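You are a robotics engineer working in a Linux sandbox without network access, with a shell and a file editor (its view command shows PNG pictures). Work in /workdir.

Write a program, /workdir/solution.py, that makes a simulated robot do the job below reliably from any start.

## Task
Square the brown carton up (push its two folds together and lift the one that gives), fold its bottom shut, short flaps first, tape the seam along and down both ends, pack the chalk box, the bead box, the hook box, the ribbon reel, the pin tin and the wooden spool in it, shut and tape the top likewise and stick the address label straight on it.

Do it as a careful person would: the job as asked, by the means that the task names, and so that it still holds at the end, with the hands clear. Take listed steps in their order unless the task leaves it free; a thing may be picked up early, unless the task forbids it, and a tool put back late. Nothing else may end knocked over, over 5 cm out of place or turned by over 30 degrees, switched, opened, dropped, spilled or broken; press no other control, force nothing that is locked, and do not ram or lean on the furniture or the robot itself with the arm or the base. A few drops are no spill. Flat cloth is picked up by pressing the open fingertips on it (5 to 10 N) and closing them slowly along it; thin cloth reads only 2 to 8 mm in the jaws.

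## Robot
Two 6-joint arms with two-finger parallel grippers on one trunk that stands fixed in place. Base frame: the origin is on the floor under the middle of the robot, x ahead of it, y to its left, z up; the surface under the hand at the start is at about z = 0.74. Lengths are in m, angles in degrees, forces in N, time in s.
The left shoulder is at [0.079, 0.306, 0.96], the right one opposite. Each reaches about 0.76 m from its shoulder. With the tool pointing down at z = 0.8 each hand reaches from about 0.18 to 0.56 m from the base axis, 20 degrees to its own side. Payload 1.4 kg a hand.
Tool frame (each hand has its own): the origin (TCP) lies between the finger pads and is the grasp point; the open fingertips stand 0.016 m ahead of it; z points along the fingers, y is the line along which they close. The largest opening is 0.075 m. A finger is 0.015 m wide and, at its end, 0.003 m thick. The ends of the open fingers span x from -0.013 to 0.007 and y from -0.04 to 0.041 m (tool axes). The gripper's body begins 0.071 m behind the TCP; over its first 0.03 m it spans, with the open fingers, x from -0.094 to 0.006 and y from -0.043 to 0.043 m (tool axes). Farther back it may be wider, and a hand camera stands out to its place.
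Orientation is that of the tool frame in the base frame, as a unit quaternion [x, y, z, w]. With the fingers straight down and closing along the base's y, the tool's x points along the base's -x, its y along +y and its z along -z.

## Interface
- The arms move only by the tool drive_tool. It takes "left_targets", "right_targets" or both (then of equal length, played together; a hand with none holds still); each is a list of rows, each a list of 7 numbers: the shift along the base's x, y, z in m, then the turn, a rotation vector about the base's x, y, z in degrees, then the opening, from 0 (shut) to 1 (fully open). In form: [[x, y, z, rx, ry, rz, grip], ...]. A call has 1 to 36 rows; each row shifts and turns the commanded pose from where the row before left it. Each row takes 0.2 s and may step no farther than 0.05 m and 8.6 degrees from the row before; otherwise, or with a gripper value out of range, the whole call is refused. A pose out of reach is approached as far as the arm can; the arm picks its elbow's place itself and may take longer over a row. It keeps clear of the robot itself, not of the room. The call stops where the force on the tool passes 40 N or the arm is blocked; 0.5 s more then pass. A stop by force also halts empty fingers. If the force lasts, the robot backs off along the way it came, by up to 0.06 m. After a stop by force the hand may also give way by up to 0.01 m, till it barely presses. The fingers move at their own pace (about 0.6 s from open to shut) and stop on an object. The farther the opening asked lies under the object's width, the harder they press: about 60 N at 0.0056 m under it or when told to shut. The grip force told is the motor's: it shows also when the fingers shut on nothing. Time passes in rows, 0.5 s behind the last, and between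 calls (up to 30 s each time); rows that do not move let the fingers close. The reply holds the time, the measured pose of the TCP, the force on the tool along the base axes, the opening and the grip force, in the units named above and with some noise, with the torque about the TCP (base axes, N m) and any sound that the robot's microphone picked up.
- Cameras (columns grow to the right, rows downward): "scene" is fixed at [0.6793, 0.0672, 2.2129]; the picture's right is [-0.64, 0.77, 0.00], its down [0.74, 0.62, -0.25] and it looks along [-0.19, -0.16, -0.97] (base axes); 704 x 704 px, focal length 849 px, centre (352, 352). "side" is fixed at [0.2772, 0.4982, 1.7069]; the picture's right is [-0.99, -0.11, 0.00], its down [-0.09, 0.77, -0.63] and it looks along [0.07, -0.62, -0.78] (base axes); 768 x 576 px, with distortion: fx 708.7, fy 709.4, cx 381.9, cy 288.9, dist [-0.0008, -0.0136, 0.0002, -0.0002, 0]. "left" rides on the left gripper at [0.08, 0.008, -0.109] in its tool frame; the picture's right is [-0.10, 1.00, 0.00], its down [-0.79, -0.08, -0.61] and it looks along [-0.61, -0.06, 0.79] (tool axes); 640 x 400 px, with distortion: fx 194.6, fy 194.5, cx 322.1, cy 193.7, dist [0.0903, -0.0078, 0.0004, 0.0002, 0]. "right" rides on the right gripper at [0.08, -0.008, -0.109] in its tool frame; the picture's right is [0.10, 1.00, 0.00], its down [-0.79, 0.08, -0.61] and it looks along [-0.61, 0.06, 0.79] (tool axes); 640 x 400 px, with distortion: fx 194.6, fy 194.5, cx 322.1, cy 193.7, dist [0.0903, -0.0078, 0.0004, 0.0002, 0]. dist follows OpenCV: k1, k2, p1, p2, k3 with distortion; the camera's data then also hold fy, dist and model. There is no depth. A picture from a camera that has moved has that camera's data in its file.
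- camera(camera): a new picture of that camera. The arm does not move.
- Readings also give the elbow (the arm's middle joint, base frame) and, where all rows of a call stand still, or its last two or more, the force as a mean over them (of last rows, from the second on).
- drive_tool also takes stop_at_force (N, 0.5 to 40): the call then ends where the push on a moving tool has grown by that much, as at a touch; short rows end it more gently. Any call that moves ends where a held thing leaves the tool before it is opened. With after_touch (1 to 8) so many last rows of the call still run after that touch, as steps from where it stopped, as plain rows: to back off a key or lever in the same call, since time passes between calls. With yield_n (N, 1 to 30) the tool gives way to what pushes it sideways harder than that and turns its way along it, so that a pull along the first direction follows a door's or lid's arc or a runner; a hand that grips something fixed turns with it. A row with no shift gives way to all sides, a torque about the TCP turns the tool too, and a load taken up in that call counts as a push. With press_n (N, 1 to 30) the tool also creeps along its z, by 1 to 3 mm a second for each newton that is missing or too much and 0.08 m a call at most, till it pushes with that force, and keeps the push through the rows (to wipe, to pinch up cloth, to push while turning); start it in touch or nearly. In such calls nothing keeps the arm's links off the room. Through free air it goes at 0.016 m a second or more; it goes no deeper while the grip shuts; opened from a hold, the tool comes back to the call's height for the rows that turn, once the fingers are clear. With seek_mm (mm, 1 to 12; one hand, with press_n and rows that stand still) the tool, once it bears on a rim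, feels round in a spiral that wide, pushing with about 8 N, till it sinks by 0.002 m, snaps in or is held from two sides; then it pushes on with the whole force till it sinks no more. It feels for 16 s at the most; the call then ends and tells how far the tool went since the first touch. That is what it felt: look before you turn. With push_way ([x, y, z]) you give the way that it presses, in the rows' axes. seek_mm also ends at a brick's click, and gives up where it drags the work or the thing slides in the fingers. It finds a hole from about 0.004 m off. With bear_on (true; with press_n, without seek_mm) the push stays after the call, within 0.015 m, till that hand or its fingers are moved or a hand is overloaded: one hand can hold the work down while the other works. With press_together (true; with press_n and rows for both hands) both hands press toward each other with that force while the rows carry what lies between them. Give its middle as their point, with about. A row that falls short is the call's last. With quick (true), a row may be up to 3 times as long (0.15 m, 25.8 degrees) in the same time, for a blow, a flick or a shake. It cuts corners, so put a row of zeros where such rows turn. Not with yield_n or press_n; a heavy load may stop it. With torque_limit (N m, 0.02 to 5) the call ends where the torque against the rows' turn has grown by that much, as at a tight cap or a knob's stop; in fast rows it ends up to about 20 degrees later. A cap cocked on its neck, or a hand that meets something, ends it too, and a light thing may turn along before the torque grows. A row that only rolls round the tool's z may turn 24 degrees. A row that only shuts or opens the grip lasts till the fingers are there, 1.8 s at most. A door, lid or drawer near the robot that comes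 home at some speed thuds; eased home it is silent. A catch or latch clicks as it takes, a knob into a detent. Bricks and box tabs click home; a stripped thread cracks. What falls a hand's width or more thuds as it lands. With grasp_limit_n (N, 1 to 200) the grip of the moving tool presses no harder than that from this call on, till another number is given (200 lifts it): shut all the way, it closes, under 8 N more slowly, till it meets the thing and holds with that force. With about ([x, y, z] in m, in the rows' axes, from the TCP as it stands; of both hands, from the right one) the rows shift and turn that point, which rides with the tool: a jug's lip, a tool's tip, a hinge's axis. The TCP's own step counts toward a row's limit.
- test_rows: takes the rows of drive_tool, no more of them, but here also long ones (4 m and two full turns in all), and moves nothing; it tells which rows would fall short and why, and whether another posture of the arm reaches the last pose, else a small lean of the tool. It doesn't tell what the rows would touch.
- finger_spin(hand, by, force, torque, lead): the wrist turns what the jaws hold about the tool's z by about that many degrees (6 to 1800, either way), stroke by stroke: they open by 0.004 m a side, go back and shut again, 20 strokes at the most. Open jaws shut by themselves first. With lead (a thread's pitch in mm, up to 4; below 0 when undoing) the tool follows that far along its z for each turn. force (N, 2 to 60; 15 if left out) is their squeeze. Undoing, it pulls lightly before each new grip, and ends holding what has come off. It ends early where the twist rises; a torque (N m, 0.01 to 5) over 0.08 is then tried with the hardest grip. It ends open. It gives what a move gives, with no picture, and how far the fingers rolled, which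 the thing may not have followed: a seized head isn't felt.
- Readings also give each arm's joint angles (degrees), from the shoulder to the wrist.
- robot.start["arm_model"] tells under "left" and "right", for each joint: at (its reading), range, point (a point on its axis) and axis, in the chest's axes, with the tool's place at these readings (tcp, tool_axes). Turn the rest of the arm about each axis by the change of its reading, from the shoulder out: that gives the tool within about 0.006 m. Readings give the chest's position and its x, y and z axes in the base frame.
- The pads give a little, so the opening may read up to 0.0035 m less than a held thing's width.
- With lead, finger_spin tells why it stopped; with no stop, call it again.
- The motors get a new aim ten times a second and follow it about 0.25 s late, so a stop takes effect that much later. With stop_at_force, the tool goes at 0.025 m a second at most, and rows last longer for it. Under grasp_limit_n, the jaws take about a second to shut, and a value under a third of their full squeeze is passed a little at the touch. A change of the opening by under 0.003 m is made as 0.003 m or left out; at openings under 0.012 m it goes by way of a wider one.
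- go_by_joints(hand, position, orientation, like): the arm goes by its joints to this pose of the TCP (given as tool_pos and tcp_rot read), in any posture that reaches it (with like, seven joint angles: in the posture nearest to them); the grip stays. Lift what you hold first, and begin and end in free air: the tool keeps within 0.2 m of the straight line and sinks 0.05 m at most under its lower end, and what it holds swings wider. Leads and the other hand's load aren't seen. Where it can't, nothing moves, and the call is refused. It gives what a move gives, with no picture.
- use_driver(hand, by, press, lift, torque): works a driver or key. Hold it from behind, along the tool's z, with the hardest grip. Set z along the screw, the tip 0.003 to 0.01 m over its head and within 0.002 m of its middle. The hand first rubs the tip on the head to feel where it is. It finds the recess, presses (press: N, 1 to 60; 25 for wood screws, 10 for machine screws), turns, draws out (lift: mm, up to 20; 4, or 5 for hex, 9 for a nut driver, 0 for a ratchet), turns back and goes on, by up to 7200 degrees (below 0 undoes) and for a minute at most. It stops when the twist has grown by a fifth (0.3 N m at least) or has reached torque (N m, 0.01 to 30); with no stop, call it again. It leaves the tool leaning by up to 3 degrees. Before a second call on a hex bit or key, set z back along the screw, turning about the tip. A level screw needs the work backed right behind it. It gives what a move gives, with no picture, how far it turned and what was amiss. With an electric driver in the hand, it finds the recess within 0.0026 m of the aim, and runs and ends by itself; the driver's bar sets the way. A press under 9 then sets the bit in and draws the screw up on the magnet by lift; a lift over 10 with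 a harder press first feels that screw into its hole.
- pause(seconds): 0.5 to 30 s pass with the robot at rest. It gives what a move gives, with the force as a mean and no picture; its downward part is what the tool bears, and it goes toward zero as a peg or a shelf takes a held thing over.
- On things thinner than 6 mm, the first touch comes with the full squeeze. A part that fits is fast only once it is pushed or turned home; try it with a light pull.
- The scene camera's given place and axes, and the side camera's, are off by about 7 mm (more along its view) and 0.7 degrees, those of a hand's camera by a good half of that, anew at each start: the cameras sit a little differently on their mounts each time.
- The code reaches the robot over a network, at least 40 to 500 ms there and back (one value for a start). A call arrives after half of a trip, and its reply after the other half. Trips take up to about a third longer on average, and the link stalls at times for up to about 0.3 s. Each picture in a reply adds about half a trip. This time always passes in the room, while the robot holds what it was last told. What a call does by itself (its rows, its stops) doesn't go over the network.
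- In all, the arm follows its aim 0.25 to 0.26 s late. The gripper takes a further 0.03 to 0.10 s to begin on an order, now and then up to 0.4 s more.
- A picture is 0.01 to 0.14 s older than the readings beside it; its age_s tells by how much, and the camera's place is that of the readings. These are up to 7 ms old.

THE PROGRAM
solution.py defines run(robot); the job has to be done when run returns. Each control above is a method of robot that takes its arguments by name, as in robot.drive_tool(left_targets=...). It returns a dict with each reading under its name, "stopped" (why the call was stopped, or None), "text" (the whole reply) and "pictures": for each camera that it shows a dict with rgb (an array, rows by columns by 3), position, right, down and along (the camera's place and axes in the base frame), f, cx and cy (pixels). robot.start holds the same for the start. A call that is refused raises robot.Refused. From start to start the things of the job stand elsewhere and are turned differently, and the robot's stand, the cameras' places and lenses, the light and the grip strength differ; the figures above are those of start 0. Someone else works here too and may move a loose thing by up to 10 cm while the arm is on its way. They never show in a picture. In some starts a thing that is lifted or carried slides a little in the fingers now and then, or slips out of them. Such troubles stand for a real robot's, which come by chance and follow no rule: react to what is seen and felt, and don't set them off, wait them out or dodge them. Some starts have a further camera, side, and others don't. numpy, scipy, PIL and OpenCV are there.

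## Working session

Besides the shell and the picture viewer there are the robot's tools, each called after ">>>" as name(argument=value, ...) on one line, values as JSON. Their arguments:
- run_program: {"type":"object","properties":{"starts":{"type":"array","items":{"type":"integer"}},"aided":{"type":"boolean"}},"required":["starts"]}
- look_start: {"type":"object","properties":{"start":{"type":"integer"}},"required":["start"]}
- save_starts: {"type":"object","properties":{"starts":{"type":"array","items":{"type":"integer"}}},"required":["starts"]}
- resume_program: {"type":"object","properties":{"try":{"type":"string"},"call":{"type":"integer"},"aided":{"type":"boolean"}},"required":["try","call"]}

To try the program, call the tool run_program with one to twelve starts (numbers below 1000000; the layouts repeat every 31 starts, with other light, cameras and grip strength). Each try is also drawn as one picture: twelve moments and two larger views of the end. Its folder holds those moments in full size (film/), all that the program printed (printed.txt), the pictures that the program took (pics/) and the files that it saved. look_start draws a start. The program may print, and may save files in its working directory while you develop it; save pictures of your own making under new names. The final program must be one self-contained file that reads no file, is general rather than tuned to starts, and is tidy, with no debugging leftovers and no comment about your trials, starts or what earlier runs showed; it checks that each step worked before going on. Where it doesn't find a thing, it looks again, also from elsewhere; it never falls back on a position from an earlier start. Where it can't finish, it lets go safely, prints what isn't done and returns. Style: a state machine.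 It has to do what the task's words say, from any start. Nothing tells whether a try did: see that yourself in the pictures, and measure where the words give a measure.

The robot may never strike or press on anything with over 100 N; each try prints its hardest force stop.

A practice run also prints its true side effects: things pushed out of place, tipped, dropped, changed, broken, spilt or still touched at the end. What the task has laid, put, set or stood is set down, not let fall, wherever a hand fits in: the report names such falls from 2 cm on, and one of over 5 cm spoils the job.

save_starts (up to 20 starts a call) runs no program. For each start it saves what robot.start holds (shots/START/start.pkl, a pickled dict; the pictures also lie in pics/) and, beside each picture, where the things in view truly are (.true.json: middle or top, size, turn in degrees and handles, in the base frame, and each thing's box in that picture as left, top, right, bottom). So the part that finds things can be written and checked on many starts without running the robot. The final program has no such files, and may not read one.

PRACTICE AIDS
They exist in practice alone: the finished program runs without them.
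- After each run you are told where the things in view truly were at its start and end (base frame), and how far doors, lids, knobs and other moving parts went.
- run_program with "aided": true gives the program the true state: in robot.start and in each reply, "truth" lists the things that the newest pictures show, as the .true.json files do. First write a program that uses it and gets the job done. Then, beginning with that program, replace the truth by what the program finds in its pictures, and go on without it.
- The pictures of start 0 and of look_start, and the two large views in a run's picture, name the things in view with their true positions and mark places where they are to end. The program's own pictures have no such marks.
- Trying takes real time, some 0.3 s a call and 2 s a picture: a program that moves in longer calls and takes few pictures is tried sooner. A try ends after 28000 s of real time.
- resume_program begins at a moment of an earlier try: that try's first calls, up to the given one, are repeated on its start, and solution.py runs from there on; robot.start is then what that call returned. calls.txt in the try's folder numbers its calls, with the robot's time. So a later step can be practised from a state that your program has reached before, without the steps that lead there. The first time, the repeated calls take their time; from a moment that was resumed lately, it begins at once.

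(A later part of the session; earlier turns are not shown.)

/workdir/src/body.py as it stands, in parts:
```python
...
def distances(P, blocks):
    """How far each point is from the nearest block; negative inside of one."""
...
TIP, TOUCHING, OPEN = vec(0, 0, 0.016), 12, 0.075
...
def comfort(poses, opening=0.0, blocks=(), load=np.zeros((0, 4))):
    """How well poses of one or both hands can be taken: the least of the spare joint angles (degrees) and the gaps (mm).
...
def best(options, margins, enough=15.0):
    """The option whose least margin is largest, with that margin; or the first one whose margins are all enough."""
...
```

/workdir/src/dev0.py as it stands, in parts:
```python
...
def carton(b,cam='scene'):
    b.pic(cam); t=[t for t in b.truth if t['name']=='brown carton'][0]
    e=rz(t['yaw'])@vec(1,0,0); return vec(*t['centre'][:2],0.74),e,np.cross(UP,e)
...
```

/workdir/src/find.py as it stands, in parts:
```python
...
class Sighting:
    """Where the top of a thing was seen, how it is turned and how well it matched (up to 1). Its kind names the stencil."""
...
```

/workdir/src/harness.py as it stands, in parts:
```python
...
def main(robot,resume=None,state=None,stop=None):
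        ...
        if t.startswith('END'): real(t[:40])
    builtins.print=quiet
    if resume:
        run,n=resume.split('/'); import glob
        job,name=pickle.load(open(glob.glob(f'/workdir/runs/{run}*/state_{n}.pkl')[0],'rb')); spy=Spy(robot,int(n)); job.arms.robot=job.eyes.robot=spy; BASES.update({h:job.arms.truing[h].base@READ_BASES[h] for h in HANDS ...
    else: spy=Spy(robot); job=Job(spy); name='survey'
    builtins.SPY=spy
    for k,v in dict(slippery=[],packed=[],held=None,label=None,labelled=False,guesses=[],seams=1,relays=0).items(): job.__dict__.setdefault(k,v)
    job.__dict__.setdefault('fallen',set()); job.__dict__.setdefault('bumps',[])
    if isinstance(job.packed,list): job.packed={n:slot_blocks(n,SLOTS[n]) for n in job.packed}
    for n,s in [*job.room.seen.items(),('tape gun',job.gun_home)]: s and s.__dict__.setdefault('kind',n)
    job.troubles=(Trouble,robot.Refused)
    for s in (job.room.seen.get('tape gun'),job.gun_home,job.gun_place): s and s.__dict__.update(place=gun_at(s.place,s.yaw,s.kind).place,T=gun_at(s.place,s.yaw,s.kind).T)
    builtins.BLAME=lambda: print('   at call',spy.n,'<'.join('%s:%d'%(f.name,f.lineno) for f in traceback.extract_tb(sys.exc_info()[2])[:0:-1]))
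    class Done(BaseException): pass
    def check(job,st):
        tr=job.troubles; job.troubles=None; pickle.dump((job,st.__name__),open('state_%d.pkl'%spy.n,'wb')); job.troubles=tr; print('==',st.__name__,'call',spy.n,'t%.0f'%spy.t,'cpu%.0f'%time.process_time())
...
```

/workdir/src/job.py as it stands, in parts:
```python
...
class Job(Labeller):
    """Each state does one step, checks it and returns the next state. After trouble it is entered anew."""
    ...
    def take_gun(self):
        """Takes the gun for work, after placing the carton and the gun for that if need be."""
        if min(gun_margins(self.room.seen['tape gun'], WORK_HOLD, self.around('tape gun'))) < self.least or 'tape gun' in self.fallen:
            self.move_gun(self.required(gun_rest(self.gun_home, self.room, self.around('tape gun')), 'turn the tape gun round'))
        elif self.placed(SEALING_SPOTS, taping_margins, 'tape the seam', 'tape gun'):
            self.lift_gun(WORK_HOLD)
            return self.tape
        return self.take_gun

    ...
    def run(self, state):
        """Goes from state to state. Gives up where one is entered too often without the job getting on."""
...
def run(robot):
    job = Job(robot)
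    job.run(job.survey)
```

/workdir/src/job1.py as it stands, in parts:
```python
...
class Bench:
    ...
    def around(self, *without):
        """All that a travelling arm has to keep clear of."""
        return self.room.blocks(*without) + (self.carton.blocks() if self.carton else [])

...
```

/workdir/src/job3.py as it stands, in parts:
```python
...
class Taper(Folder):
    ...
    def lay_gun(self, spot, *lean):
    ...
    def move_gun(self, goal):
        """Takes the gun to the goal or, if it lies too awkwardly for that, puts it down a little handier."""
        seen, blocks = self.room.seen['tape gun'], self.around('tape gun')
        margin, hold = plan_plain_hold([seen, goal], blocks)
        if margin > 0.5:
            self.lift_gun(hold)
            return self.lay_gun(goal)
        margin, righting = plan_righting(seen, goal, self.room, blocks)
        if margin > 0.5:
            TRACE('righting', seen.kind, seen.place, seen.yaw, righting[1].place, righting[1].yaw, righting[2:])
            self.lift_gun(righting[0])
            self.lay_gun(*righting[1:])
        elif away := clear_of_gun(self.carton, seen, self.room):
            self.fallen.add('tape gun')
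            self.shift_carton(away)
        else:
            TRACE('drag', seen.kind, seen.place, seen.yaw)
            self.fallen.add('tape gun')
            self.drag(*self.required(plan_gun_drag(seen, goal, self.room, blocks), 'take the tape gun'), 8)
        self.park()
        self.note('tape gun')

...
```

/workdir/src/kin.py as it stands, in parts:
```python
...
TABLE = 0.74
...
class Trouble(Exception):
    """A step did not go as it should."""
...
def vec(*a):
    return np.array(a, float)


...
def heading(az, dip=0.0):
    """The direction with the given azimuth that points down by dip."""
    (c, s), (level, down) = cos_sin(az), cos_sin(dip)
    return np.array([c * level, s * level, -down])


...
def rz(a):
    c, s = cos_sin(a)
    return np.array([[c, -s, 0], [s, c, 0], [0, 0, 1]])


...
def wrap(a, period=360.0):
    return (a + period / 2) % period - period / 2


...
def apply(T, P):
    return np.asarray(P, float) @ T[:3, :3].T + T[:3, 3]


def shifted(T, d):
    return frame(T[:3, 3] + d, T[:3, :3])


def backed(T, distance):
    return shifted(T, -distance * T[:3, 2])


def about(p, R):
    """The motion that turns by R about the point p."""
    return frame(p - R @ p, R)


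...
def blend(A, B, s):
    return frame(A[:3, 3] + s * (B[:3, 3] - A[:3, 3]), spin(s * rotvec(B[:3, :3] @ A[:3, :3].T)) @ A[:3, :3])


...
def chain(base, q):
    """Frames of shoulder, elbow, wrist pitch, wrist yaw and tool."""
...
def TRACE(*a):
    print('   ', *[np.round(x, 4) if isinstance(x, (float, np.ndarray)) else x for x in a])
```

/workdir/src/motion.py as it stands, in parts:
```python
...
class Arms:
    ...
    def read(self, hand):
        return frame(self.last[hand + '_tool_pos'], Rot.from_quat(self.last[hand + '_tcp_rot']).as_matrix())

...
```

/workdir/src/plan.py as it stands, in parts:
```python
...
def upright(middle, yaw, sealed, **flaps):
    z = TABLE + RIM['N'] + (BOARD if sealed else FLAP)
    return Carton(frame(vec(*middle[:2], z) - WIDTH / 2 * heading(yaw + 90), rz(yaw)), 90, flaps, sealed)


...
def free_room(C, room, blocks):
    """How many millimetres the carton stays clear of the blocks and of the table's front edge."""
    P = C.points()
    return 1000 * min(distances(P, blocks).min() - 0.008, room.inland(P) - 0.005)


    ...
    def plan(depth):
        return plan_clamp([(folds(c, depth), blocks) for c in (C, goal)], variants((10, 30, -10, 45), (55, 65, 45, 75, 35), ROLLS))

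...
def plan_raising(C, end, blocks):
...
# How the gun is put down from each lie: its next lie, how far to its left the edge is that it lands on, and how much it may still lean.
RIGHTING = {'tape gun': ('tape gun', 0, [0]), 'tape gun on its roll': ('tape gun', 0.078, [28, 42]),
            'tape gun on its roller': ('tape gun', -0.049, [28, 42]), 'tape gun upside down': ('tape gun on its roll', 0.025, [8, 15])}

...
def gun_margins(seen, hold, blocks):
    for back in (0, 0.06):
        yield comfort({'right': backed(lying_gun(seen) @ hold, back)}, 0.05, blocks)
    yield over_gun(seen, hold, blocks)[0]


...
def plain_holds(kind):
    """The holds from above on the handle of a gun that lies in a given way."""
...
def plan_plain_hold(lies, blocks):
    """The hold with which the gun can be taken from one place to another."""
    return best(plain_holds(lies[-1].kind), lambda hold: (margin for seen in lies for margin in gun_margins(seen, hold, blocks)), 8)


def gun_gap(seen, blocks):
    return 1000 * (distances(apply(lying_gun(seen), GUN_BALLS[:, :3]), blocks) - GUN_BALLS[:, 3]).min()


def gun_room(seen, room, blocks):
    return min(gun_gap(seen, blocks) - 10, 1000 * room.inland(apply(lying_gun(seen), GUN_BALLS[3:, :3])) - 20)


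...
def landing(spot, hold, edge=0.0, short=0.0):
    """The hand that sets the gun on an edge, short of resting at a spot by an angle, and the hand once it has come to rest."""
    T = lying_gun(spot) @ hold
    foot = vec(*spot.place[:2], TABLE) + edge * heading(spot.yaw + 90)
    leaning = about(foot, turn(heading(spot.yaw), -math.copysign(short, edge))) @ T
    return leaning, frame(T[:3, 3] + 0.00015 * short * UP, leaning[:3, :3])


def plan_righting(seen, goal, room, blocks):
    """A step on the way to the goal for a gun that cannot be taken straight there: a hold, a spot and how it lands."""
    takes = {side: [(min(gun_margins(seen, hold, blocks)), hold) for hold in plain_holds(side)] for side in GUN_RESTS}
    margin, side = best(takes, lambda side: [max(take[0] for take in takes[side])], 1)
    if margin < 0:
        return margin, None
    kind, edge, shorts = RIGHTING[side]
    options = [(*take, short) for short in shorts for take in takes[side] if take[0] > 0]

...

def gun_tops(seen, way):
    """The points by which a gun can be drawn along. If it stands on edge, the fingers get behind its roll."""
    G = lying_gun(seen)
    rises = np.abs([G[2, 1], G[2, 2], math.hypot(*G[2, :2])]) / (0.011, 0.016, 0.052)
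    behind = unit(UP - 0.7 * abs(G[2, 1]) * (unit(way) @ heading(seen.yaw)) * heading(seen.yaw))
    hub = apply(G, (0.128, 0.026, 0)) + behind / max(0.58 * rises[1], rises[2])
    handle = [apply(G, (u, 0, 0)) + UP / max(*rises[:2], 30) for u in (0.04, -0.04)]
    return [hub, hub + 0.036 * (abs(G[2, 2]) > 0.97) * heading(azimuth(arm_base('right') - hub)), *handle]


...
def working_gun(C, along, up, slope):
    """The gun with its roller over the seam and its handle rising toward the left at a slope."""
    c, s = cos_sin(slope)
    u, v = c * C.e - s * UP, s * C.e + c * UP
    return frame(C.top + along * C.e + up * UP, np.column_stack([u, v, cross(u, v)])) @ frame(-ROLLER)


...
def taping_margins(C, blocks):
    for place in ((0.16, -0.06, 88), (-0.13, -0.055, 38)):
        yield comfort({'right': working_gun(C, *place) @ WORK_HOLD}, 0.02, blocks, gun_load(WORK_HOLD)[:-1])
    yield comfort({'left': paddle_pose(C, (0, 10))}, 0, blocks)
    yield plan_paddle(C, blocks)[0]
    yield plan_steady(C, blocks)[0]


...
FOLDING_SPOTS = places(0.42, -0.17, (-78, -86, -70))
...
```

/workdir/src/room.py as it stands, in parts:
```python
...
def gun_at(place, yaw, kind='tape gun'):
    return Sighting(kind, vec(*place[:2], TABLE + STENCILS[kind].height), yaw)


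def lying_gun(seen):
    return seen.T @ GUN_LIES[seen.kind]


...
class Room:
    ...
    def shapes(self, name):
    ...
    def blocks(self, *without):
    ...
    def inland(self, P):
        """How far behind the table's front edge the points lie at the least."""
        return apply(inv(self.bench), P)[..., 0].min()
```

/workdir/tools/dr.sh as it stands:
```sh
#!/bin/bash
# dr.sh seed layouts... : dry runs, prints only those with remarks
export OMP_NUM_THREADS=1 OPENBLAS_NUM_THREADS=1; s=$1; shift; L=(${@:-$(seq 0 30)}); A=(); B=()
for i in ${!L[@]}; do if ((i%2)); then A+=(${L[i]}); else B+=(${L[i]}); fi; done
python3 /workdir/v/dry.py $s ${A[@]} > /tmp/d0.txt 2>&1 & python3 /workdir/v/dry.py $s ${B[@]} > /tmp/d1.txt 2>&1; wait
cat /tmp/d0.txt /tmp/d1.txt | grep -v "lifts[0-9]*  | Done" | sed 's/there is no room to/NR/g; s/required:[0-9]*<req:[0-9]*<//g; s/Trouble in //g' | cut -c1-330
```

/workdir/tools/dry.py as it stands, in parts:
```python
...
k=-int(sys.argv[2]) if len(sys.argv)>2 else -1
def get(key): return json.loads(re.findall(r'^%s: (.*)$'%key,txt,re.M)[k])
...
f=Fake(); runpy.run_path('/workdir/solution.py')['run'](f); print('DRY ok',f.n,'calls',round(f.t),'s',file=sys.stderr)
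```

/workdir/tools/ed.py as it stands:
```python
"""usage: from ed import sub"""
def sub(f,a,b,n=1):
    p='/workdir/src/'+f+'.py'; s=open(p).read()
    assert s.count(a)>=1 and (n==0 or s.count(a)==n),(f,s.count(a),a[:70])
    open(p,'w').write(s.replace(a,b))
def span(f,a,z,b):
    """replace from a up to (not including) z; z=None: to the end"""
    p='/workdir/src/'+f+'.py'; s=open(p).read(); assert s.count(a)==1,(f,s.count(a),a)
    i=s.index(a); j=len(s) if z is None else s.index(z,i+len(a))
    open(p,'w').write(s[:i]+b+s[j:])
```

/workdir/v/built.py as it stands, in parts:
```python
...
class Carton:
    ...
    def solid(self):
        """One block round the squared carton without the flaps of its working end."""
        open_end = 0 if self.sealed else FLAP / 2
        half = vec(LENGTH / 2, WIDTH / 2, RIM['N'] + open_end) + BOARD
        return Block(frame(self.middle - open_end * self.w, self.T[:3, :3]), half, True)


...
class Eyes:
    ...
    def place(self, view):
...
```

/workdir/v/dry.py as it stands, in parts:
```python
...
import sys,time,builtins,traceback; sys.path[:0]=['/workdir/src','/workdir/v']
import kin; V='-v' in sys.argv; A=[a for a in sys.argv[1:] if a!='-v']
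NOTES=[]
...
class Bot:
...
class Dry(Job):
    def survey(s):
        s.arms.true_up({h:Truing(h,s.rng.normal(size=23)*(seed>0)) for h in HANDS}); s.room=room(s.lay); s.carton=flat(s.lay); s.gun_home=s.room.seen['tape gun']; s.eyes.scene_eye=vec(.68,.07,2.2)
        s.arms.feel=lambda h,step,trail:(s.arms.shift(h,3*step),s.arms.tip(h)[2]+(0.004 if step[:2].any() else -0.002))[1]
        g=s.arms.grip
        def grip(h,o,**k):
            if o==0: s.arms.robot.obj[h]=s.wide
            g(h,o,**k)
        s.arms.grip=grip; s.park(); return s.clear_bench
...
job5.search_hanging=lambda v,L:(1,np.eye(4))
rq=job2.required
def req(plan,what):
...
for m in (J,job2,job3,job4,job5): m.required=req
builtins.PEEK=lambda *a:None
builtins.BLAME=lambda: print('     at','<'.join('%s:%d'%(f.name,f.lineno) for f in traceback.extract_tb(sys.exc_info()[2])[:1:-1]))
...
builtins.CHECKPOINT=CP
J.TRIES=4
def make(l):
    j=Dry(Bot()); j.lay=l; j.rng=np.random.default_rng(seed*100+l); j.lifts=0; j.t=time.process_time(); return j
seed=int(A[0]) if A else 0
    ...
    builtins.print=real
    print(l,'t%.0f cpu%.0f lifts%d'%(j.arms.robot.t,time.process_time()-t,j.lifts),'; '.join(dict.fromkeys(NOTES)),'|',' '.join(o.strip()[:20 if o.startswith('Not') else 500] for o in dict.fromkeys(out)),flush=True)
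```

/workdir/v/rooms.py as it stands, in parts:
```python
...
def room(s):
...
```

```bash
cd /workdir && cat > v/e1.py <<'X'
import sys,re; sys.path.insert(0,'tools')
from ed import *
sub('job',"""        if min(gun_margins(self.room.seen['tape gun'], WORK_HOLD, self.around('tape gun'))) < self.least or 'tape gun' in self.fallen:
""","""        in_the_way = 'tape gun' in self.fallen and min(taping_margins(self.carton, self.room.blocks('tape gun'))) < self.least
        if in_the_way or min(gun_margins(self.room.seen['tape gun'], WORK_HOLD, self.around('tape gun'))) < LEAST_MARGIN:
""")
sub('harness',"job.__dict__.setdefault('bumps',[])","job.__dict__.setdefault('bumps',[]); job.__dict__.setdefault('least',0.5)")
s=open('v/dry.py').read()
a=s.index('rq=job2.required'); b=s.index('builtins.PEEK')
s=s[:a]+'''rq=Job.required
def req(j,plan,what):
    if plan[0]<(0.5 if STRESS else 4) and (what!='take an item' or STRESS): NOTES.append('%s %.0f'%(what,plan[0]))
    return rq(j,plan,what)
Job.required=req
'''+s[b:]
s=s.replace("A=[a for a in sys.argv[1:] if a!='-v']","A=[a for a in sys.argv[1:] if a!='-v']; import os; STRESS=os.environ.get('STRESS','')")
s=s.replace('J.TRIES=4\n','''class Stress(Dry):
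    def jolt(s,big=0.06):
        if 'c' not in STRESS or s.carton.w[2]<0.99 and abs(s.carton.f[2])<0.99: return
        size=(.03,.03,12) if s.rng.random()<big else (.006,.006,2.5)
        for _ in range(20):
            C=s.carton; d=s.rng.normal(size=3)*size; C=C.but(shifted(about(C.middle,rz(d[2]))@C.T,vec(*d[:2],0)))
            if free_room(C,s.room,s.room.blocks())>-7: s.carton=C; size[2]>5 and NOTES.append('JOLT '+s.st); break
    def raise_up(s,g): Job.raise_up(s,g); s.jolt()
    def swing_over(s): Job.swing_over(s); s.jolt(.15)
    def press_short_flaps(s): Job.press_short_flaps(s); s.jolt()
    def bend(s,k,a,g=None): Job.bend(s,k,a,g); k=='F' and s.jolt()
    def tape_seam(s):
        if 'g' in STRESS and s.rng.random()<.6/(1+3*s.drops): s.drop(blend(lying_gun(s.gun_place),working_gun(s.carton,.15,0,88),min(1,s.rng.uniform(.1,1.2))))
        Job.tape_seam(s); s.jolt(.15)
    def drop(s,G):
        s.drops+=1
        while True:
            kind=list(GUN_RESTS)[s.rng.choice(4,p=(.42,.08,.15,.35))]; yaw=s.rng.uniform(-180,180); p=apply(G,GUN_MIDDLE)+s.rng.normal(size=3)*.07-.11*heading(yaw); g=gun_at(p,yaw,kind)
            if gun_gap(g,s.around())>0 and s.room.inland(apply(lying_gun(g),GUN_MIDDLE[None]))>.03: break
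        NOTES.append('DROP%s(%.2f %.2f %.0f)'%(kind[8:],*p[:2],yaw)); s.fell=g; s.arms.robot.obj['right']=0; s.arms.robot.w['right']=0
        raise Trouble('')
    def lose(s,n,h): Job.lose(s,n,h); s.room.seen[n]=s.fell
    def scatter(s,n,p,lo,hi,kind):
        for _ in range(300):
            q=p+s.rng.uniform(lo,hi)*heading(s.rng.uniform(0,360)); q[2]=TABLE+.01
            if distances(q[None],s.around(n)+[s.carton.solid()])[0]>STENCILS[kind].radius and s.room.inland(q)>.03: return Sighting(kind,vec(*q[:2],TABLE+STENCILS[kind].height),s.rng.uniform(-90,90)*bool(STENCILS[kind].period))
    def approach(s,h,n,hover,o):
        was=Dry.approach(s,h,n,hover,o)
        if 'i' in STRESS and n in ITEMS and s.rng.random()<.1 and (q:=s.scatter(n,was.place,.03,.1,was.kind)): s.room.seen[n]=q; NOTES.append('MOVE'); raise Trouble('')
        return was
    def lift_gun(s,hold):
        g=s.arms.grip; w=np.abs(hold[:3,1])@GUN_PARTS[0][1].half*2
        s.arms.grip=lambda *a,**k:(setattr(s,'wide',w),g(*a,**k))
        try: Job.lift_gun(s,hold)
        finally: s.arms.grip=g
    def lift_item(s,n,take):
        p=s.room.seen[n].place; Dry.lift_item(s,n,take)
        if 'i' in STRESS and s.rng.random()<.1:
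            kinds=[k for k in FALLEN if k.startswith(n)]
            if (q:=s.scatter(n,p,0,.13,kinds[s.rng.integers(len(kinds))])): s.fell=q; s.arms.robot.obj[take[0]]=s.arms.robot.w[take[0]]=0; NOTES.append('FALL'); raise Trouble('')
    def drag(s,h,T,way,f):
        Job.drag(s,h,T,way,f); NOTES.append('drag'); p=apply(T,TIP)[None]
        n=min([n for n in s.room.seen if n in ITEMS or n=='tape gun']+['C'],key=lambda n:abs(distances(p,[s.carton.solid()] if n=='C' else s.room.shapes(n))[0]))
        for share in (.85,.6,.4,.2,0):
            if n=='C': s.carton=s.carton.but(shifted(s.carton.T,share*way)); break
            w=s.room.seen[n]; g=Sighting(w.kind,w.place+share*way,w.yaw+s.rng.normal()*8*share)
            if n!='tape gun' or gun_gap(g,s.around(n))>min(-3,gun_gap(w,s.around(n))-1): s.room.seen[n]=g; break
    def shift_carton(s,g): NOTES.append('shift '+s.st) if s.st!='turn_round' else 0; Job.shift_carton(s,g)
    drops=0
''')
s=s.replace('j=Dry(Bot())','j=(Stress if STRESS else Dry)(Bot())')
s=s.replace("""' '.join(o.strip()[:20 if o.startswith('Not') else 500] for o in dict.fromkeys(out))""","""' '.join(o.strip()[:20 if o.startswith('Not') else 500] for o in dict.fromkeys(out) if not(STRESS and (o.endswith(': ') or o.strip().startswith('at ') or 'no room' in o)))""")
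s=s.replace("'; '.join(dict.fromkeys(NOTES))","'; '.join(k+('*%d'%v if v>1 else '') for k,v in collections.Counter(NOTES).items())")
open('v/dry.py','w').write(s)
X
python3 v/e1.py && time STRESS=cgi tools/dr.sh 5 $(seq 0 13)
```

```text
1 t1002 cpu84 lifts2 FALL; DROP(0.66 -0.54 97); shift take_gun*4; drag*19; DROP(0.54 -0.37 -10); DROP upside down(0.55 -0.43 37) | Not done: shutting a
3 t1541 cpu24 lifts13 DROP(0.68 -0.30 -117); drag*2; shift take_gun*2; FALL; MOVE | Done.
5 t1395 cpu14 lifts13 JOLT stand; FALL; JOLT fold_short; DROP(0.39 -0.39 -68); JOLT tape | Done.
7 t1473 cpu19 lifts14 DROP(0.45 -0.44 -163); JOLT lay_on_side; FALL; MOVE; JOLT fold_long; shift take_gun | Done.
9 t1422 cpu19 lifts13 DROP(0.44 -0.45 15); MOVE; FALL | Done.
11 t1548 cpu49 lifts12 DROP upside down(0.57 -0.42 40); shift take_gun*2; drag*2; MOVE | Done.
13 t1436 cpu25 lifts12 FALL; JOLT fold_long; shift take_gun; DROP(0.51 -0.52 87) | Done.
0 t1410 cpu16 lifts11 JOLT stand; JOLT fold_long; shift take_gun; DROP on its roller(0.48 -0.56 106) | Done.
2 t1790 cpu22 lifts16 shift take_gun*3; DROP upside down(0.50 -0.48 18); MOVE*3; FALL; DROP on its roll(0.55 -0.53 69); drag*5 | Done.
4 t1480 cpu24 lifts13 DROP(0.50 -0.60 3); MOVE*3; DROP upside down(0.60 -0.37 -138) | Done.
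6 t1607 cpu29 lifts17 DROP upside down(0.49 -0.38 22); shift take_gun; FALL*2; MOVE; JOLT tape | Done.
8 t1601 cpu18 lifts14 JOLT stand; MOVE*2; JOLT fold_short; shift take_gun*3; DROP upside down(0.61 -0.49 66); drag | Done.
10 t1758 cpu20 lifts20 DROP upside down(0.42 -0.38 -53); shift take_gun; MOVE*4; FALL*3; DROP on its roller(0.59 -0.46 -133); drag*2 | Done.
12 t42 cpu33 lifts0 square the carton -0*2 | ~~~~~~~~~~~^^^
  File "/workdir/src/job2.py", line 76, in open_up
    pin, lifter = self.required(plan_squaring(self.carton, self.room.blocks()), 'square the carton')
    ^^^^^^^^^^^
TypeError: cannot unpack non-iterable NoneType object
real	3m57.060s
user	6m37.408s
sys	0m0.072s
```

```bash
cd /workdir && sed -n '/^def pin_pose/,/^ROLLS/p;/^def plan_slide/,/^def on_far_flap/p' src/plan.py; grep -n "None" src/plan.py; STRESS=cgi python3 v/dry.py -v 5 12 2>&1 | head -20 | cut -c1-150;  STRESS=cgi python3 v/dry.py -v 5 1 2>&1 | grep "drag \|righting\|carry\|bend" | cut -c1-110 | tail -32
```

```text
def pin_pose(C, R, along):
    return tipped(C.T[:3, 3] + along * C.e + (RIM['L'] + FLAP) * C.w, R)


def fold_pose(C, R, depth, angle):
    return tipped(C.T[:3, 3] + LENGTH / 2 * C.e + depth * C.w + WIDTH * C.but(skew=angle).g, R)


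def plan_squaring(C, blocks):
    """How the left hand pins the lower layer and how the right one lifts the right fold."""
    pins = [(axes(-UP - ahead * C.w + aside * C.e, -C.w), along)
            for ahead, aside, along in variants((0.72, 0.58, 0.45), (0.3, 0.6, 0.9), (0.02, -0.01, -0.04))]
    lifters = [(pointing(C.yaw + 180 + az, dip, roll), depth)
               for az, dip, roll, depth in variants((-10, -35, 15), (63, 55, 72), (90, -90), (0.035, -0.02))]
    shapes = {a: blocks + C.but(skew=a).blocks() for a in (135, 2, 90, 60)}

    def plan_pin(lifter):
        return best(pins, lambda pin: (comfort({'left': pin_pose(C, *pin), 'right': fold_pose(C, *lifter, a)}, 0, shapes[a]) for a in shapes), 12)

    def margins(lifter):
        yield most
        for a, out in ((2, 0), (90, 0), (135, 0), (2, 0.018)):
            yield comfort({'right': shifted(fold_pose(C, *lifter, a), out * C.e)}, 0, shapes[a]) + 300 * out
        yield plan_pin(lifter)[0]

    most = best(pins, lambda pin: (comfort({'left': pin_pose(C, *pin)}, 0, shapes[a]) for a in shapes), 12)[0]
    if most < 0:
        return most, None
    margin, lifter = best(lifters, margins, 12)
    return margin, (plan_pin(lifter)[1], lifter)


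def folds(C, depth, out=0.011):
    """Points beside the flat carton's two folds, one for each hand."""
    left = C.T[:3, 3] - (LENGTH / 2 + out) * C.e + depth * C.w
    return {'left': left, 'right': left + (LENGTH + WIDTH + 2 * out) * C.e}


ROLLS = (-90, -45, 0, 45, 90)
def plan_slide(C, goal, blocks):
    def plan(depth):
        return plan_clamp([(folds(c, depth), blocks) for c in (C, goal)], variants((10, 30, -10, 45), (55, 65, 45, 75, 35), ROLLS))

    margin, depth = best((0, 0.04, -0.04, 0.06, 0.08, -0.08, 0.105), lambda d: [plan(d)[0]], 10)
    return margin, (plan(depth)[1], depth)


def squaring_margins(C, room, blocks):
    yield 1000 * min(distances(C.but(skew=a).points(), blocks).min() for a in (135, 2)) + 3
    yield 1000 * room.inland(pin_pose(C, np.eye(3), 0)[:3, 3]) - 30
    yield plan_raising(C.but(skew=72), upright(*FOLDING_SPOTS[0], False), [])[0] + 2
    yield plan_squaring(C, blocks)[0]


def squaring_place(C, room, blocks):
    """The nearest place where the flat carton can be squared up, even if it ends a little turned."""
    def margins(spot):
        yield from squaring_margins(lying_flat(*spot), room, blocks)
        yield plan_squaring(lying_flat(spot[0], spot[1] + 3), blocks)[0] + 4

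    middle = C.T[:3, 3] + WIDTH / 2 * C.e
    yaws = sorted([C.yaw, -110, -102, -94, -86], key=lambda yaw: abs(yaw - C.yaw))
    margin, spot = best_spot(places(*middle[:2], yaws), margins, 10)
    return margin, lying_flat(*spot)


def on_far_flap(C, dip, roll, above=0.0):
64:        return most, None
240:def plan_bend(C, k, angle, blocks, goal=None):
387:        return margin, None
410:        return margin, None
581:            slots.append((cost + 6 * up + 0.3 * (height(middle[None], -0.009) < up), (x, y, up)))
645:        yield 1000 * (min(distances(spot.place[None], blocks)[0], room.inland(spot.place) - 0.01) - STENCILS[kind].radius - 0.002)
712:        for x in (0.06, -0.05 if left is None else 0.02):
713:            poses = {'right': tipped(apply(label_place(C), (x, 0, 0)), R)} | ({} if left is None else {'left': shifted(left, 0.012 * UP)})
773:        return goal if margin > 1 else None
== survey
== clear_bench
== make_room
    slide -24.698 -24.698 [0. 0. 0.] 0.0
== square
Trouble in square: there is no room to square the carton
     at required:40<req:54<open_up:76<open_up:41
== make_room
    slide -24.698 -24.698 [0. 0. 0.] 0.0
== make_room
    slide -24.698 -24.698 [0. 0. 0.] 0.0
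== square
12 t42 cpu33 lifts0 square the carton -0*2 | ~~~~~~~~~~~^^^
  File "/workdir/src/job2.py", line 76, in open_up
    pin, lifter = self.required(plan_squaring(self.carton, self.room.blocks()), 'square the carton')
    ^^^^^^^^^^^
TypeError: cannot unpack non-iterable NoneType object
    bend R ('right', -15, -0.025, 1)
    bend L ('right', 30, 0, -1)
    bend N ('left', 10, 0.098, 1)
    bend F ('left', 10, 0.098, -1)
    carry {'left': (10, 55, -90), 'right': (85, 55, -90)}
    drag tape gun [ 0.662 -0.538  0.769] 96.903
    carry {'left': (10, 55, -90), 'right': (85, 45, 45)}
    drag tape gun [ 0.603 -0.572  0.769] 104.155
    righting tape gun [ 0.537 -0.554  0.769] 102.818 [ 0.49  -0.545  0.769] 60 (0, 0)
    carry {'left': (10, 55, -90), 'right': (85, 45, 45)}
    drag tape gun upside down [ 0.555 -0.431  0.766] 37.42
    drag tape gun upside down [ 0.537 -0.497  0.766] 36.772
    drag tape gun upside down [ 0.52  -0.562  0.766] 38.867
    drag tape gun upside down [ 0.554 -0.504  0.766] 38.648
    drag tape gun upside down [ 0.52  -0.562  0.766] 35.927
    drag tape gun upside down [ 0.554 -0.504  0.766] 40.958
    drag tape gun upside down [ 0.52  -0.562  0.766] 32.543
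    drag tape gun upside down [ 0.554 -0.504  0.766] 28.849
    drag tape gun upside down [ 0.52  -0.562  0.766] 37.913
    drag tape gun upside down [ 0.554 -0.504  0.766] 37.075
    drag tape gun upside down [ 0.52  -0.562  0.766] 39.391
    drag tape gun upside down [ 0.554 -0.504  0.766] 57.397
    drag tape gun upside down [ 0.52  -0.562  0.766] 55.744
    drag tape gun upside down [ 0.568 -0.514  0.766] 49.485
    drag tape gun upside down [ 0.52  -0.562  0.766] 53.811
    drag tape gun upside down [ 0.568 -0.514  0.766] 61.847
    drag tape gun upside down [ 0.52  -0.562  0.766] 56.721
    carry {'left': (10, 55, -90), 'right': (85, 45, 45)}
```

```bash
cd /workdir && cat > v/t1.py <<'X'
import sys,os; sys.argv=['x','5']; os.environ['STRESS']='cgi'; sys.path.insert(0,'v')
from dry import *
import dry
class Stop(BaseException): pass
j=make(12); j.survey()
C=j.carton
for spot in [FOLDING_SPOTS[0],((.45,-.17),-78),((.42,-.2),-78),((.39,-.17),-78),((.45,-.2),-78),((.42,-.17),-70)]: print(spot,plan_raising(C.but(skew=72),upright(*spot,False),[]))
j=make(1); n=[0]; od=Stress.drag
def drag(s,*a):
    n[0]+=1
    if n[0]==6: raise Stop
    od(s,*a)
Stress.drag=drag
try: j.run(j.survey)
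except Stop: pass
seen=j.room.seen['tape gun']; B=j.around('tape gun'); print(seen.place,seen.yaw,j.carton.middle,j.carton.yaw,j.gun_home.place)
for y in np.arange(-.36,-.66,-.04):
    print('%.2f'%y,[ (int(min(99,gun_room(g,j.room,B))),int(plan_plain_hold([g],B)[0])) for x in np.arange(.34,.64,.04) for g in [gun_at((x,y),seen.yaw,seen.kind)]])
print([(np.round(h[:3,3],3).tolist(),np.round(h[:3,2],1).tolist(),round(h[0,0],1),int(min(gun_margins(seen,h,B)))) for h in plain_holds(seen.kind)])
X
python3 v/t1.py; sed -n '/^def raising/,/^SWING_H/p' src/plan.py
```

```text
((np.float64(0.42), np.float64(-0.17)), -78) (-26.69786487367024, (37, 90, 0.02))
((0.45, -0.17), -78) (-39.262889940697036, (30, -90, 0.02))
((0.42, -0.2), -78) (5.0660950097285, (30, -90, 0.02))
((0.39, -0.17), -78) (8.193325489992574, (37, -90, 0.02))
((0.45, -0.2), -78) (-33.34215021360846, (30, -90, 0.02))
((0.42, -0.17), -70) (-26.797777200413677, (30, -90, 0.02))
Trouble in clear_bench: 
     at lift_item:102
Trouble in tape: 
     at drop:83<tape_seam:75
Trouble in tape: 
     at drop:83<tape_seam:75
Trouble in tape: 
     at drop:83<tape_seam:75
[ 0.554 -0.504  0.766] 38.647662281268225 [ 0.514 -0.19   0.866] -51.12803124987241 [ 0.47  -0.647  0.769]
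-0.36 [(-33, 14), (-39, 29), (-43, 27), (-38, 11), (-39, 19), (-8, -2), (16, 11), (22, 28)]
-0.40 [(-41, 29), (-39, 29), (-45, 29), (-37, 21), (-21, 12), (12, 17), (46, 29), (21, 20)]
-0.44 [(-29, 8), (-35, 29), (-36, 29), (-21, 29), (3, 29), (31, 29), (57, 29), (19, 15)]
-0.48 [(-29, 15), (-40, 10), (-15, 29), (9, 29), (34, 29), (59, 29), (55, 25), (18, 13)]
-0.52 [(-2, 21), (-7, 16), (15, 12), (40, 8), (65, 29), (91, 29), (54, 12), (17, 1)]
-0.56 [(18, 25), (31, 21), (47, 16), (71, 13), (97, 10), (91, 16), (53, 1), (16, -120)]
-0.60 [(20, 14), (59, 18), (81, 21), (99, 17), (99, 11), (90, -120), (51, -120), (15, -120)]
-0.64 [(21, 20), (61, 17), (74, 10), (75, 1), (76, -120), (77, -120), (50, -120), (13, -120)]
[([0.05, 0.0, 0.0], [0.5, 0.0, 0.9], np.float64(0.9), 1), ([0.05, 0.0, 0.0], [0.7, 0.0, 0.7], np.float64(-0.7), 29), ([0.05, 0.0, 0.0], [0.7, 0.0, 0.7], np.float64(0.7), 4), ([0.035, 0.0, 0.0], [0.3, 0.0, 0.9], np.float64(-0.9), -120), ([0.035, 0.0, 0.0], [0.5, 0.0, 0.9], np.float64(-0.9), 19), ([0.035, 0.0, 0.0], [0.3, 0.0, 0.9], np.float64(0.9), 1), ([0.035, 0.0, 0.0], [0.5, 0.0, 0.9], np.float64(0.9), 2), ([0.035, 0.0, 0.0], [0.1, 0.0, 1.0], np.float64(1.0), -31), ([0.035, 0.0, 0.0], [0.7, 0.0, 0.7], np.float64(-0.7), 29), ([0.035, 0.0, 0.0], [0.7, 0.0, 0.7], np.float64(0.7), 6), ([0.015, 0.0, 0.0], [0.3, 0.0, 0.9], np.float64(-0.9), 1), ([0.015, 0.0, 0.0], [0.5, 0.0, 0.9], np.float64(-0.9), 23), ([0.015, 0.0, 0.0], [0.3, 0.0, 0.9], np.float64(0.9), 1), ([0.015, 0.0, 0.0], [0.1, 0.0, 1.0], np.float64(-1.0), -120), ([0.015, 0.0, 0.0], [0.5, 0.0, 0.9], np.float64(0.9), 4), ([0.015, 0.0, 0.0], [0.1, 0.0, 1.0], np.float64(1.0), 1), ([0.015, 0.0, 0.0], [0.7, 0.0, 0.7], np.float64(-0.7), 29), ([0.015, 0.0, 0.0], [-0.2, 0.0, 1.0], np.float64(1.0), -120), ([0.015, 0.0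, 0.0], [0.7, 0.0, 0.7], np.float64(0.7), 8), ([0.015, 0.0, 0.0], [-0.4, 0.0, 0.9], np.float64(0.9), -120), ([-0.005, 0.0, 0.0], [0.3, 0.0, 0.9], np.float64(-0.9), 8), ([-0.005, 0.0, 0.0], [0.5, 0.0, 0.9], np.float64(-0.9), 26), ([-0.005, 0.0, 0.0], [0.3, 0.0, 0.9], np.float64(0.9), 3), ([-0.005, 0.0, 0.0], [0.1, 0.0, 1.0], np.float64(-1.0), -120), ([-0.005, 0.0, 0.0], [0.5, 0.0, 0.9], np.float64(0.9), 7), ([-0.005, 0.0, 0.0], [-0.2, 0.0, 1.0], np.float64(-1.0), -120), ([-0.005, 0.0, 0.0], [0.1, 0.0, 1.0], np.float64(1.0), 1), ([-0.005, 0.0, 0.0], [0.7, 0.0, 0.7], np.float64(-0.7), 29), ([-0.005, 0.0, 0.0], [-0.2, 0.0, 1.0], np.float64(1.0), -120), ([-0.005, 0.0, 0.0], [0.7, 0.0, 0.7], np.float64(0.7), 10), ([-0.005, 0.0, 0.0], [-0.4, 0.0, 0.9], np.float64(0.9), -120)]
def raising(C, end, dip, roll, height):
    """Carton and hand on the way from lying or standing to standing elsewhere, held by the far flap from the third step on.

    The flap of a lying carton first rests on the lower jaw."""
    if C.w[2] < 0.5:
        start, steps = rolled_up(C), [(0, 90, 0, 0.008), (0, 78, 0, 0.015), (0, 62, 0, 0.008), (0.15, 50, 0.7 * height, 0), (0.6, 38, height, 0)]
    else:
        start, steps = C, [(0, 0, 0, 0)] * 3 + [(0, 14, 0, 0), (0, 26, height, 0)]
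    poses = []
    for share, tilt, lift, above in steps + [(1, 26, height, 0), (1, 14, 0.002, 0), (1, 7, 0, 0)]:
        c = tilted(start.but(blend(start.T, end.T, share)), tilt)
        c = c.but(shifted(c.T, lift * UP), **C.flaps)
        poses.append((c, on_far_flap(c, float(np.clip(94 - tilt, dip, 79 if poses else 69)), roll, above)))
    return poses


def before_shearing(goal):
    """Where an open carton is first set down, as squaring it draws it to the left."""
    return goal.but(shifted(goal.T, (0 if goal.sealed else 0.018) * goal.e))


def set_down(leaning, roll):
    return on_far_flap(tilted(leaning, -6), 71 if leaning.sealed else 78, roll)


def plan_raising(C, end, blocks):
    def margins(option):
        steps = raising(C, end, *option)
        for T in (backed(steps[0][1], 0.035), backed(set_down(steps[-1][0], option[1]), 0.036)):
            yield comfort({'right': T}, 0.04, blocks) + 4
        for c, T in steps[::-1]:
            yield comfort({'right': T}, 0, blocks)
        for c, T in steps[3:-1]:
            yield 1000 * distances(c.points(), blocks).min()

    return best(variants((30, 37, 44), (-90, 90), (0.02, 0.06)), margins, 8)


SWING_HEIGHT, PIVOT, HANDLE = 0.09, (-0.058, -0.032), (0.0, 0.03)
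```

```bash
cd /workdir && cat > v/t2.py <<'X'
exec(open('v/t1.py').read().split("j=make(12)")[0])
exec("j=make(1)"+open('v/t1.py').read().split("j=make(1)")[1].split("for y in np.arange")[0])
pickle.dump((j.room,j.carton,j.gun_home,dict(BASES),dict(OFFSETS)),open('v/t2.pkl','wb'))
t=time.time(); print(plan_righting(seen,j.gun_home,j.room,B)[0],time.time()-t)
for side in GUN_RESTS: print(side,max(min(gun_margins(seen,h,B)) for h in plain_holds(side)))
kind,edge,shorts=RIGHTING[seen.kind]
spots=[gun_at((x,y),yaw,kind) for x in np.arange(.28,.66,.07) for y in np.arange(-.65,.2,.07) for yaw in range(-165,181,30)]
ok=[s for s in spots if gun_room(s,j.room,B)>0]; print(len(spots),len(ok))
for h in plain_holds(seen.kind):
    r=[]
    for S,b in ((spots,[]),(ok,B)):
        def m(s):
            l,rr=landing(s,h,edge,15)
            for T in (rr,backed(rr,.06),shifted(l,.05*UP)): yield comfort({'right':T},.045,b)
        g,s=best(S,m,30); r+=[int(g),np.round(s.place[:2],2),s.yaw]
    if r[0]>-10: print(h[0,3],np.round(h[:3,2],1),round(h[0,0],1),int(min(gun_margins(seen,h,B))),*r)
X
python3 v/t2.py | tail -42
```

```text
Trouble in clear_bench: 
     at lift_item:102
Trouble in tape: 
     at drop:83<tape_seam:75
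Trouble in tape: 
     at drop:83<tape_seam:75
Trouble in tape: 
     at drop:83<tape_seam:75
[ 0.554 -0.504  0.766] 38.647662281268225 [ 0.514 -0.19   0.866] -51.12803124987241 [ 0.47  -0.647  0.769]Traceback (most recent call last):
  File "/workdir/v/t2.py", line 3, in <module>
    pickle.dump((j.room,j.carton,j.gun_home,dict(BASES),dict(OFFSETS)),open('v/t2.pkl','wb'))
    ^^^^^^
NameError: name 'pickle' is not defined. Did you forget to import 'pickle'?
```

```bash
cd /workdir && sed -i '1i import pickle' v/t2.py && python3 v/t2.py | tail -n +10
```

```text
-10.654527372798015 5.991254806518555
tape gun -120.0
tape gun on its roll -31.625740512804967
tape gun on its roller -120.0
tape gun upside down 29.452712358453393
936 156
0.035 [0.3 0.  0.9] -0.9 -120 -3 [ 0.28 -0.65] -75 -3 [ 0.35 -0.51] -45
0.035 [0.1 0.  1. ] 1.0 -31 -5 [ 0.28 -0.65] 165 -5 [ 0.56 -0.58] -135
0.015 [0.1 0.  1. ] -1.0 -120 6 [ 0.28 -0.65] -105 6 [ 0.35 -0.44] -45
0.015 [-0.2  0.   1. ] 1.0 -120 0 [ 0.28 -0.65] 135 0 [ 0.56 -0.58] -135
0.015 [-0.4  0.   0.9] 0.9 -120 11 [ 0.28 -0.65] 135 11 [ 0.56 -0.51] -135
-0.005 [0.1 0.  1. ] -1.0 -120 0 [ 0.28 -0.65] -105 0 [ 0.42 -0.51] -75
-0.005 [-0.2  0.   1. ] -1.0 -120 16 [0.28 0.19] 15 16 [ 0.49 -0.51] -105
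-0.005 [-0.2  0.   1. ] 1.0 -120 -6 [ 0.28 -0.65] 135 -6 [ 0.56 -0.58] -135
-0.005 [-0.4  0.   0.9] 0.9 -120 3 [ 0.28 -0.65] 135 3 [ 0.56 -0.58] -135
```

```bash
cd /workdir && cat > v/e1.py <<'X'
import sys,re; sys.path.insert(0,'tools')
from ed import *
span('plan','def plan_righting(','def gun_tops(','''def gun_spots(seen, kind):
    """All the spots where a gun might lie in a given way, those nearest to where it was seen first."""
    yaws = sorted(range(-165, 181, 15), key=lambda yaw: abs(wrap(yaw - seen.yaw, 360)))
    grid = sorted(itertools.product(np.arange(0.28, 0.66, 0.035), np.arange(-0.65, 0.2, 0.035)), key=lambda p: math.dist(p, seen.place[:2]))
    return (gun_at(p, yaw, kind) for p in grid for yaw in yaws)


def plan_landing(seen, side, takes, goal, room, blocks):
    """How a gun that is taken from a side is put down a step nearer to the goal: a hold, a spot and how it lands."""
    kind, edge, shorts = (side, 0, [0]) if side == goal.kind else RIGHTING[side]

    def plan_at(spot):
        def margins(option):
            taking_margin, hold, short = option
            leaning, resting = landing(spot, hold, edge, short)
            yield taking_margin + 5
            for T in (resting, backed(resting, 0.06), shifted(leaning, 0.05 * UP)):
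                yield comfort({'right': T}, 0.045, blocks)

        return best([(*take, short) for short in shorts for take in takes], margins, 8)

    def spot_margins(spot):
        yield min(gun_room(s, room, blocks) for s in (spot, gun_at(spot.place + 0.4 * edge * heading(spot.yaw + 90), spot.yaw, kind)))
        yield max(plan_plain_hold([spot] + [goal] * (kind == goal.kind), blocks)[0], 2)
        yield plan_at(spot)[0]

    margin, spot = best(gun_spots(seen, kind), spot_margins, 6)
    _, hold, short = plan_at(spot)[1]
    return margin, (hold, spot, edge, short)


def plan_gun_move(seen, goal, room, blocks):
    """How the gun is taken to the goal or, if it lies too awkwardly for that, put down handier."""
    margin, hold = plan_plain_hold([seen, goal], blocks)
    if margin > 0.5:
        return margin, (hold, goal)
    takes = {side: [(min(gun_margins(seen, hold, blocks)), hold) for hold in plain_holds(side)] for side in GUN_RESTS}
    margin, side = best(takes, lambda side: [max(take[0] for take in takes[side])], 1)
    if margin <= 0:
        return margin, None
    margin, step = plan_landing(seen, side, [take for take in takes[side] if take[0] > 0], goal, room, blocks)
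    if margin > 0.5 or side == goal.kind:
        return margin, step
    hold = plan_landing(seen, side, [(9, hold) for hold in plain_holds(side)], goal, room, blocks)[1][0]
    handy = best(gun_spots(seen, side), lambda spot: itertools.chain([gun_room(spot, room, blocks)], gun_margins(spot, hold, blocks)), 10)[1]
    return plan_gun_move(seen, handy, room, blocks)


''')
sub('plan',"""RIGHTING = {'tape gun': ('tape gun', 0, [0]), 'tape gun on its roll': ('tape gun', 0.078, [28, 42]),
            'tape gun on its roller': ('tape gun', -0.049, [28, 42]), 'tape gun upside down'""","""RIGHTING = {'tape gun on its roll': ('tape gun', 0.078, [28, 42]), 'tape gun on its roller': ('tape gun', -0.049, [28, 42]),
            'tape gun upside down'""")
span('job3','        """Takes the gun to the goal or, if','        elif away :=','''        """Takes the gun a step toward the goal. If it cannot be taken, the carton makes room or the gun is dragged."""
        seen, blocks = self.room.seen['tape gun'], self.around('tape gun')
        margin, step = plan_gun_move(seen, goal, self.room, blocks)
        if margin > 0.5:
            TRACE('move gun', seen.kind, seen.place, seen.yaw, step[1].kind, step[1].place, step[1].yaw, step[2:])
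            self.lift_gun(step[0])
            self.lay_gun(*step[1:])
            if step[1] is goal:
                return
''')
sub('plan','upright(*FOLDING_SPOTS[0], False), [])','upright((0.39, -0.19), -78, False), [])')
sub('plan','    if most < 0:\n        return most, None','    if most < -10:\n        return most, None')
X
python3 v/e1.py && (STRESS=cgi tools/dr.sh 5 1 12 $(seq 14 30) > /tmp/s5.txt; grep -c "| Done" /tmp/s5.txt; grep -v "| Done" /tmp/s5.txt; grep " -[0-9]*[;* ]" /tmp/s5.txt | grep "| Done" | grep -v "^[^|]*XXX" | grep "[a-z] -\?[0-9]*[;* ]" | cut -c1-250)
```

```text
18
28 t1706 cpu22 lifts19 DROP on its roller(0.37 -0.56 45); FALL*2; shift stand; MOVE*2; DROP(0.55 -0.38 -106); JOLT tape | stow: a pose is out of the reach of the right arm Done.
27 t1579 cpu40 lifts15 FALL*3; take an item -0*2; DROP on its roller(0.57 -0.60 148); drag*2 | Done.
14 t1705 cpu35 lifts21 JOLT fold_long; shift take_gun*2; DROP(0.63 -0.24 -124); stand the carton up -3; FALL*5; MOVE | Done.
```

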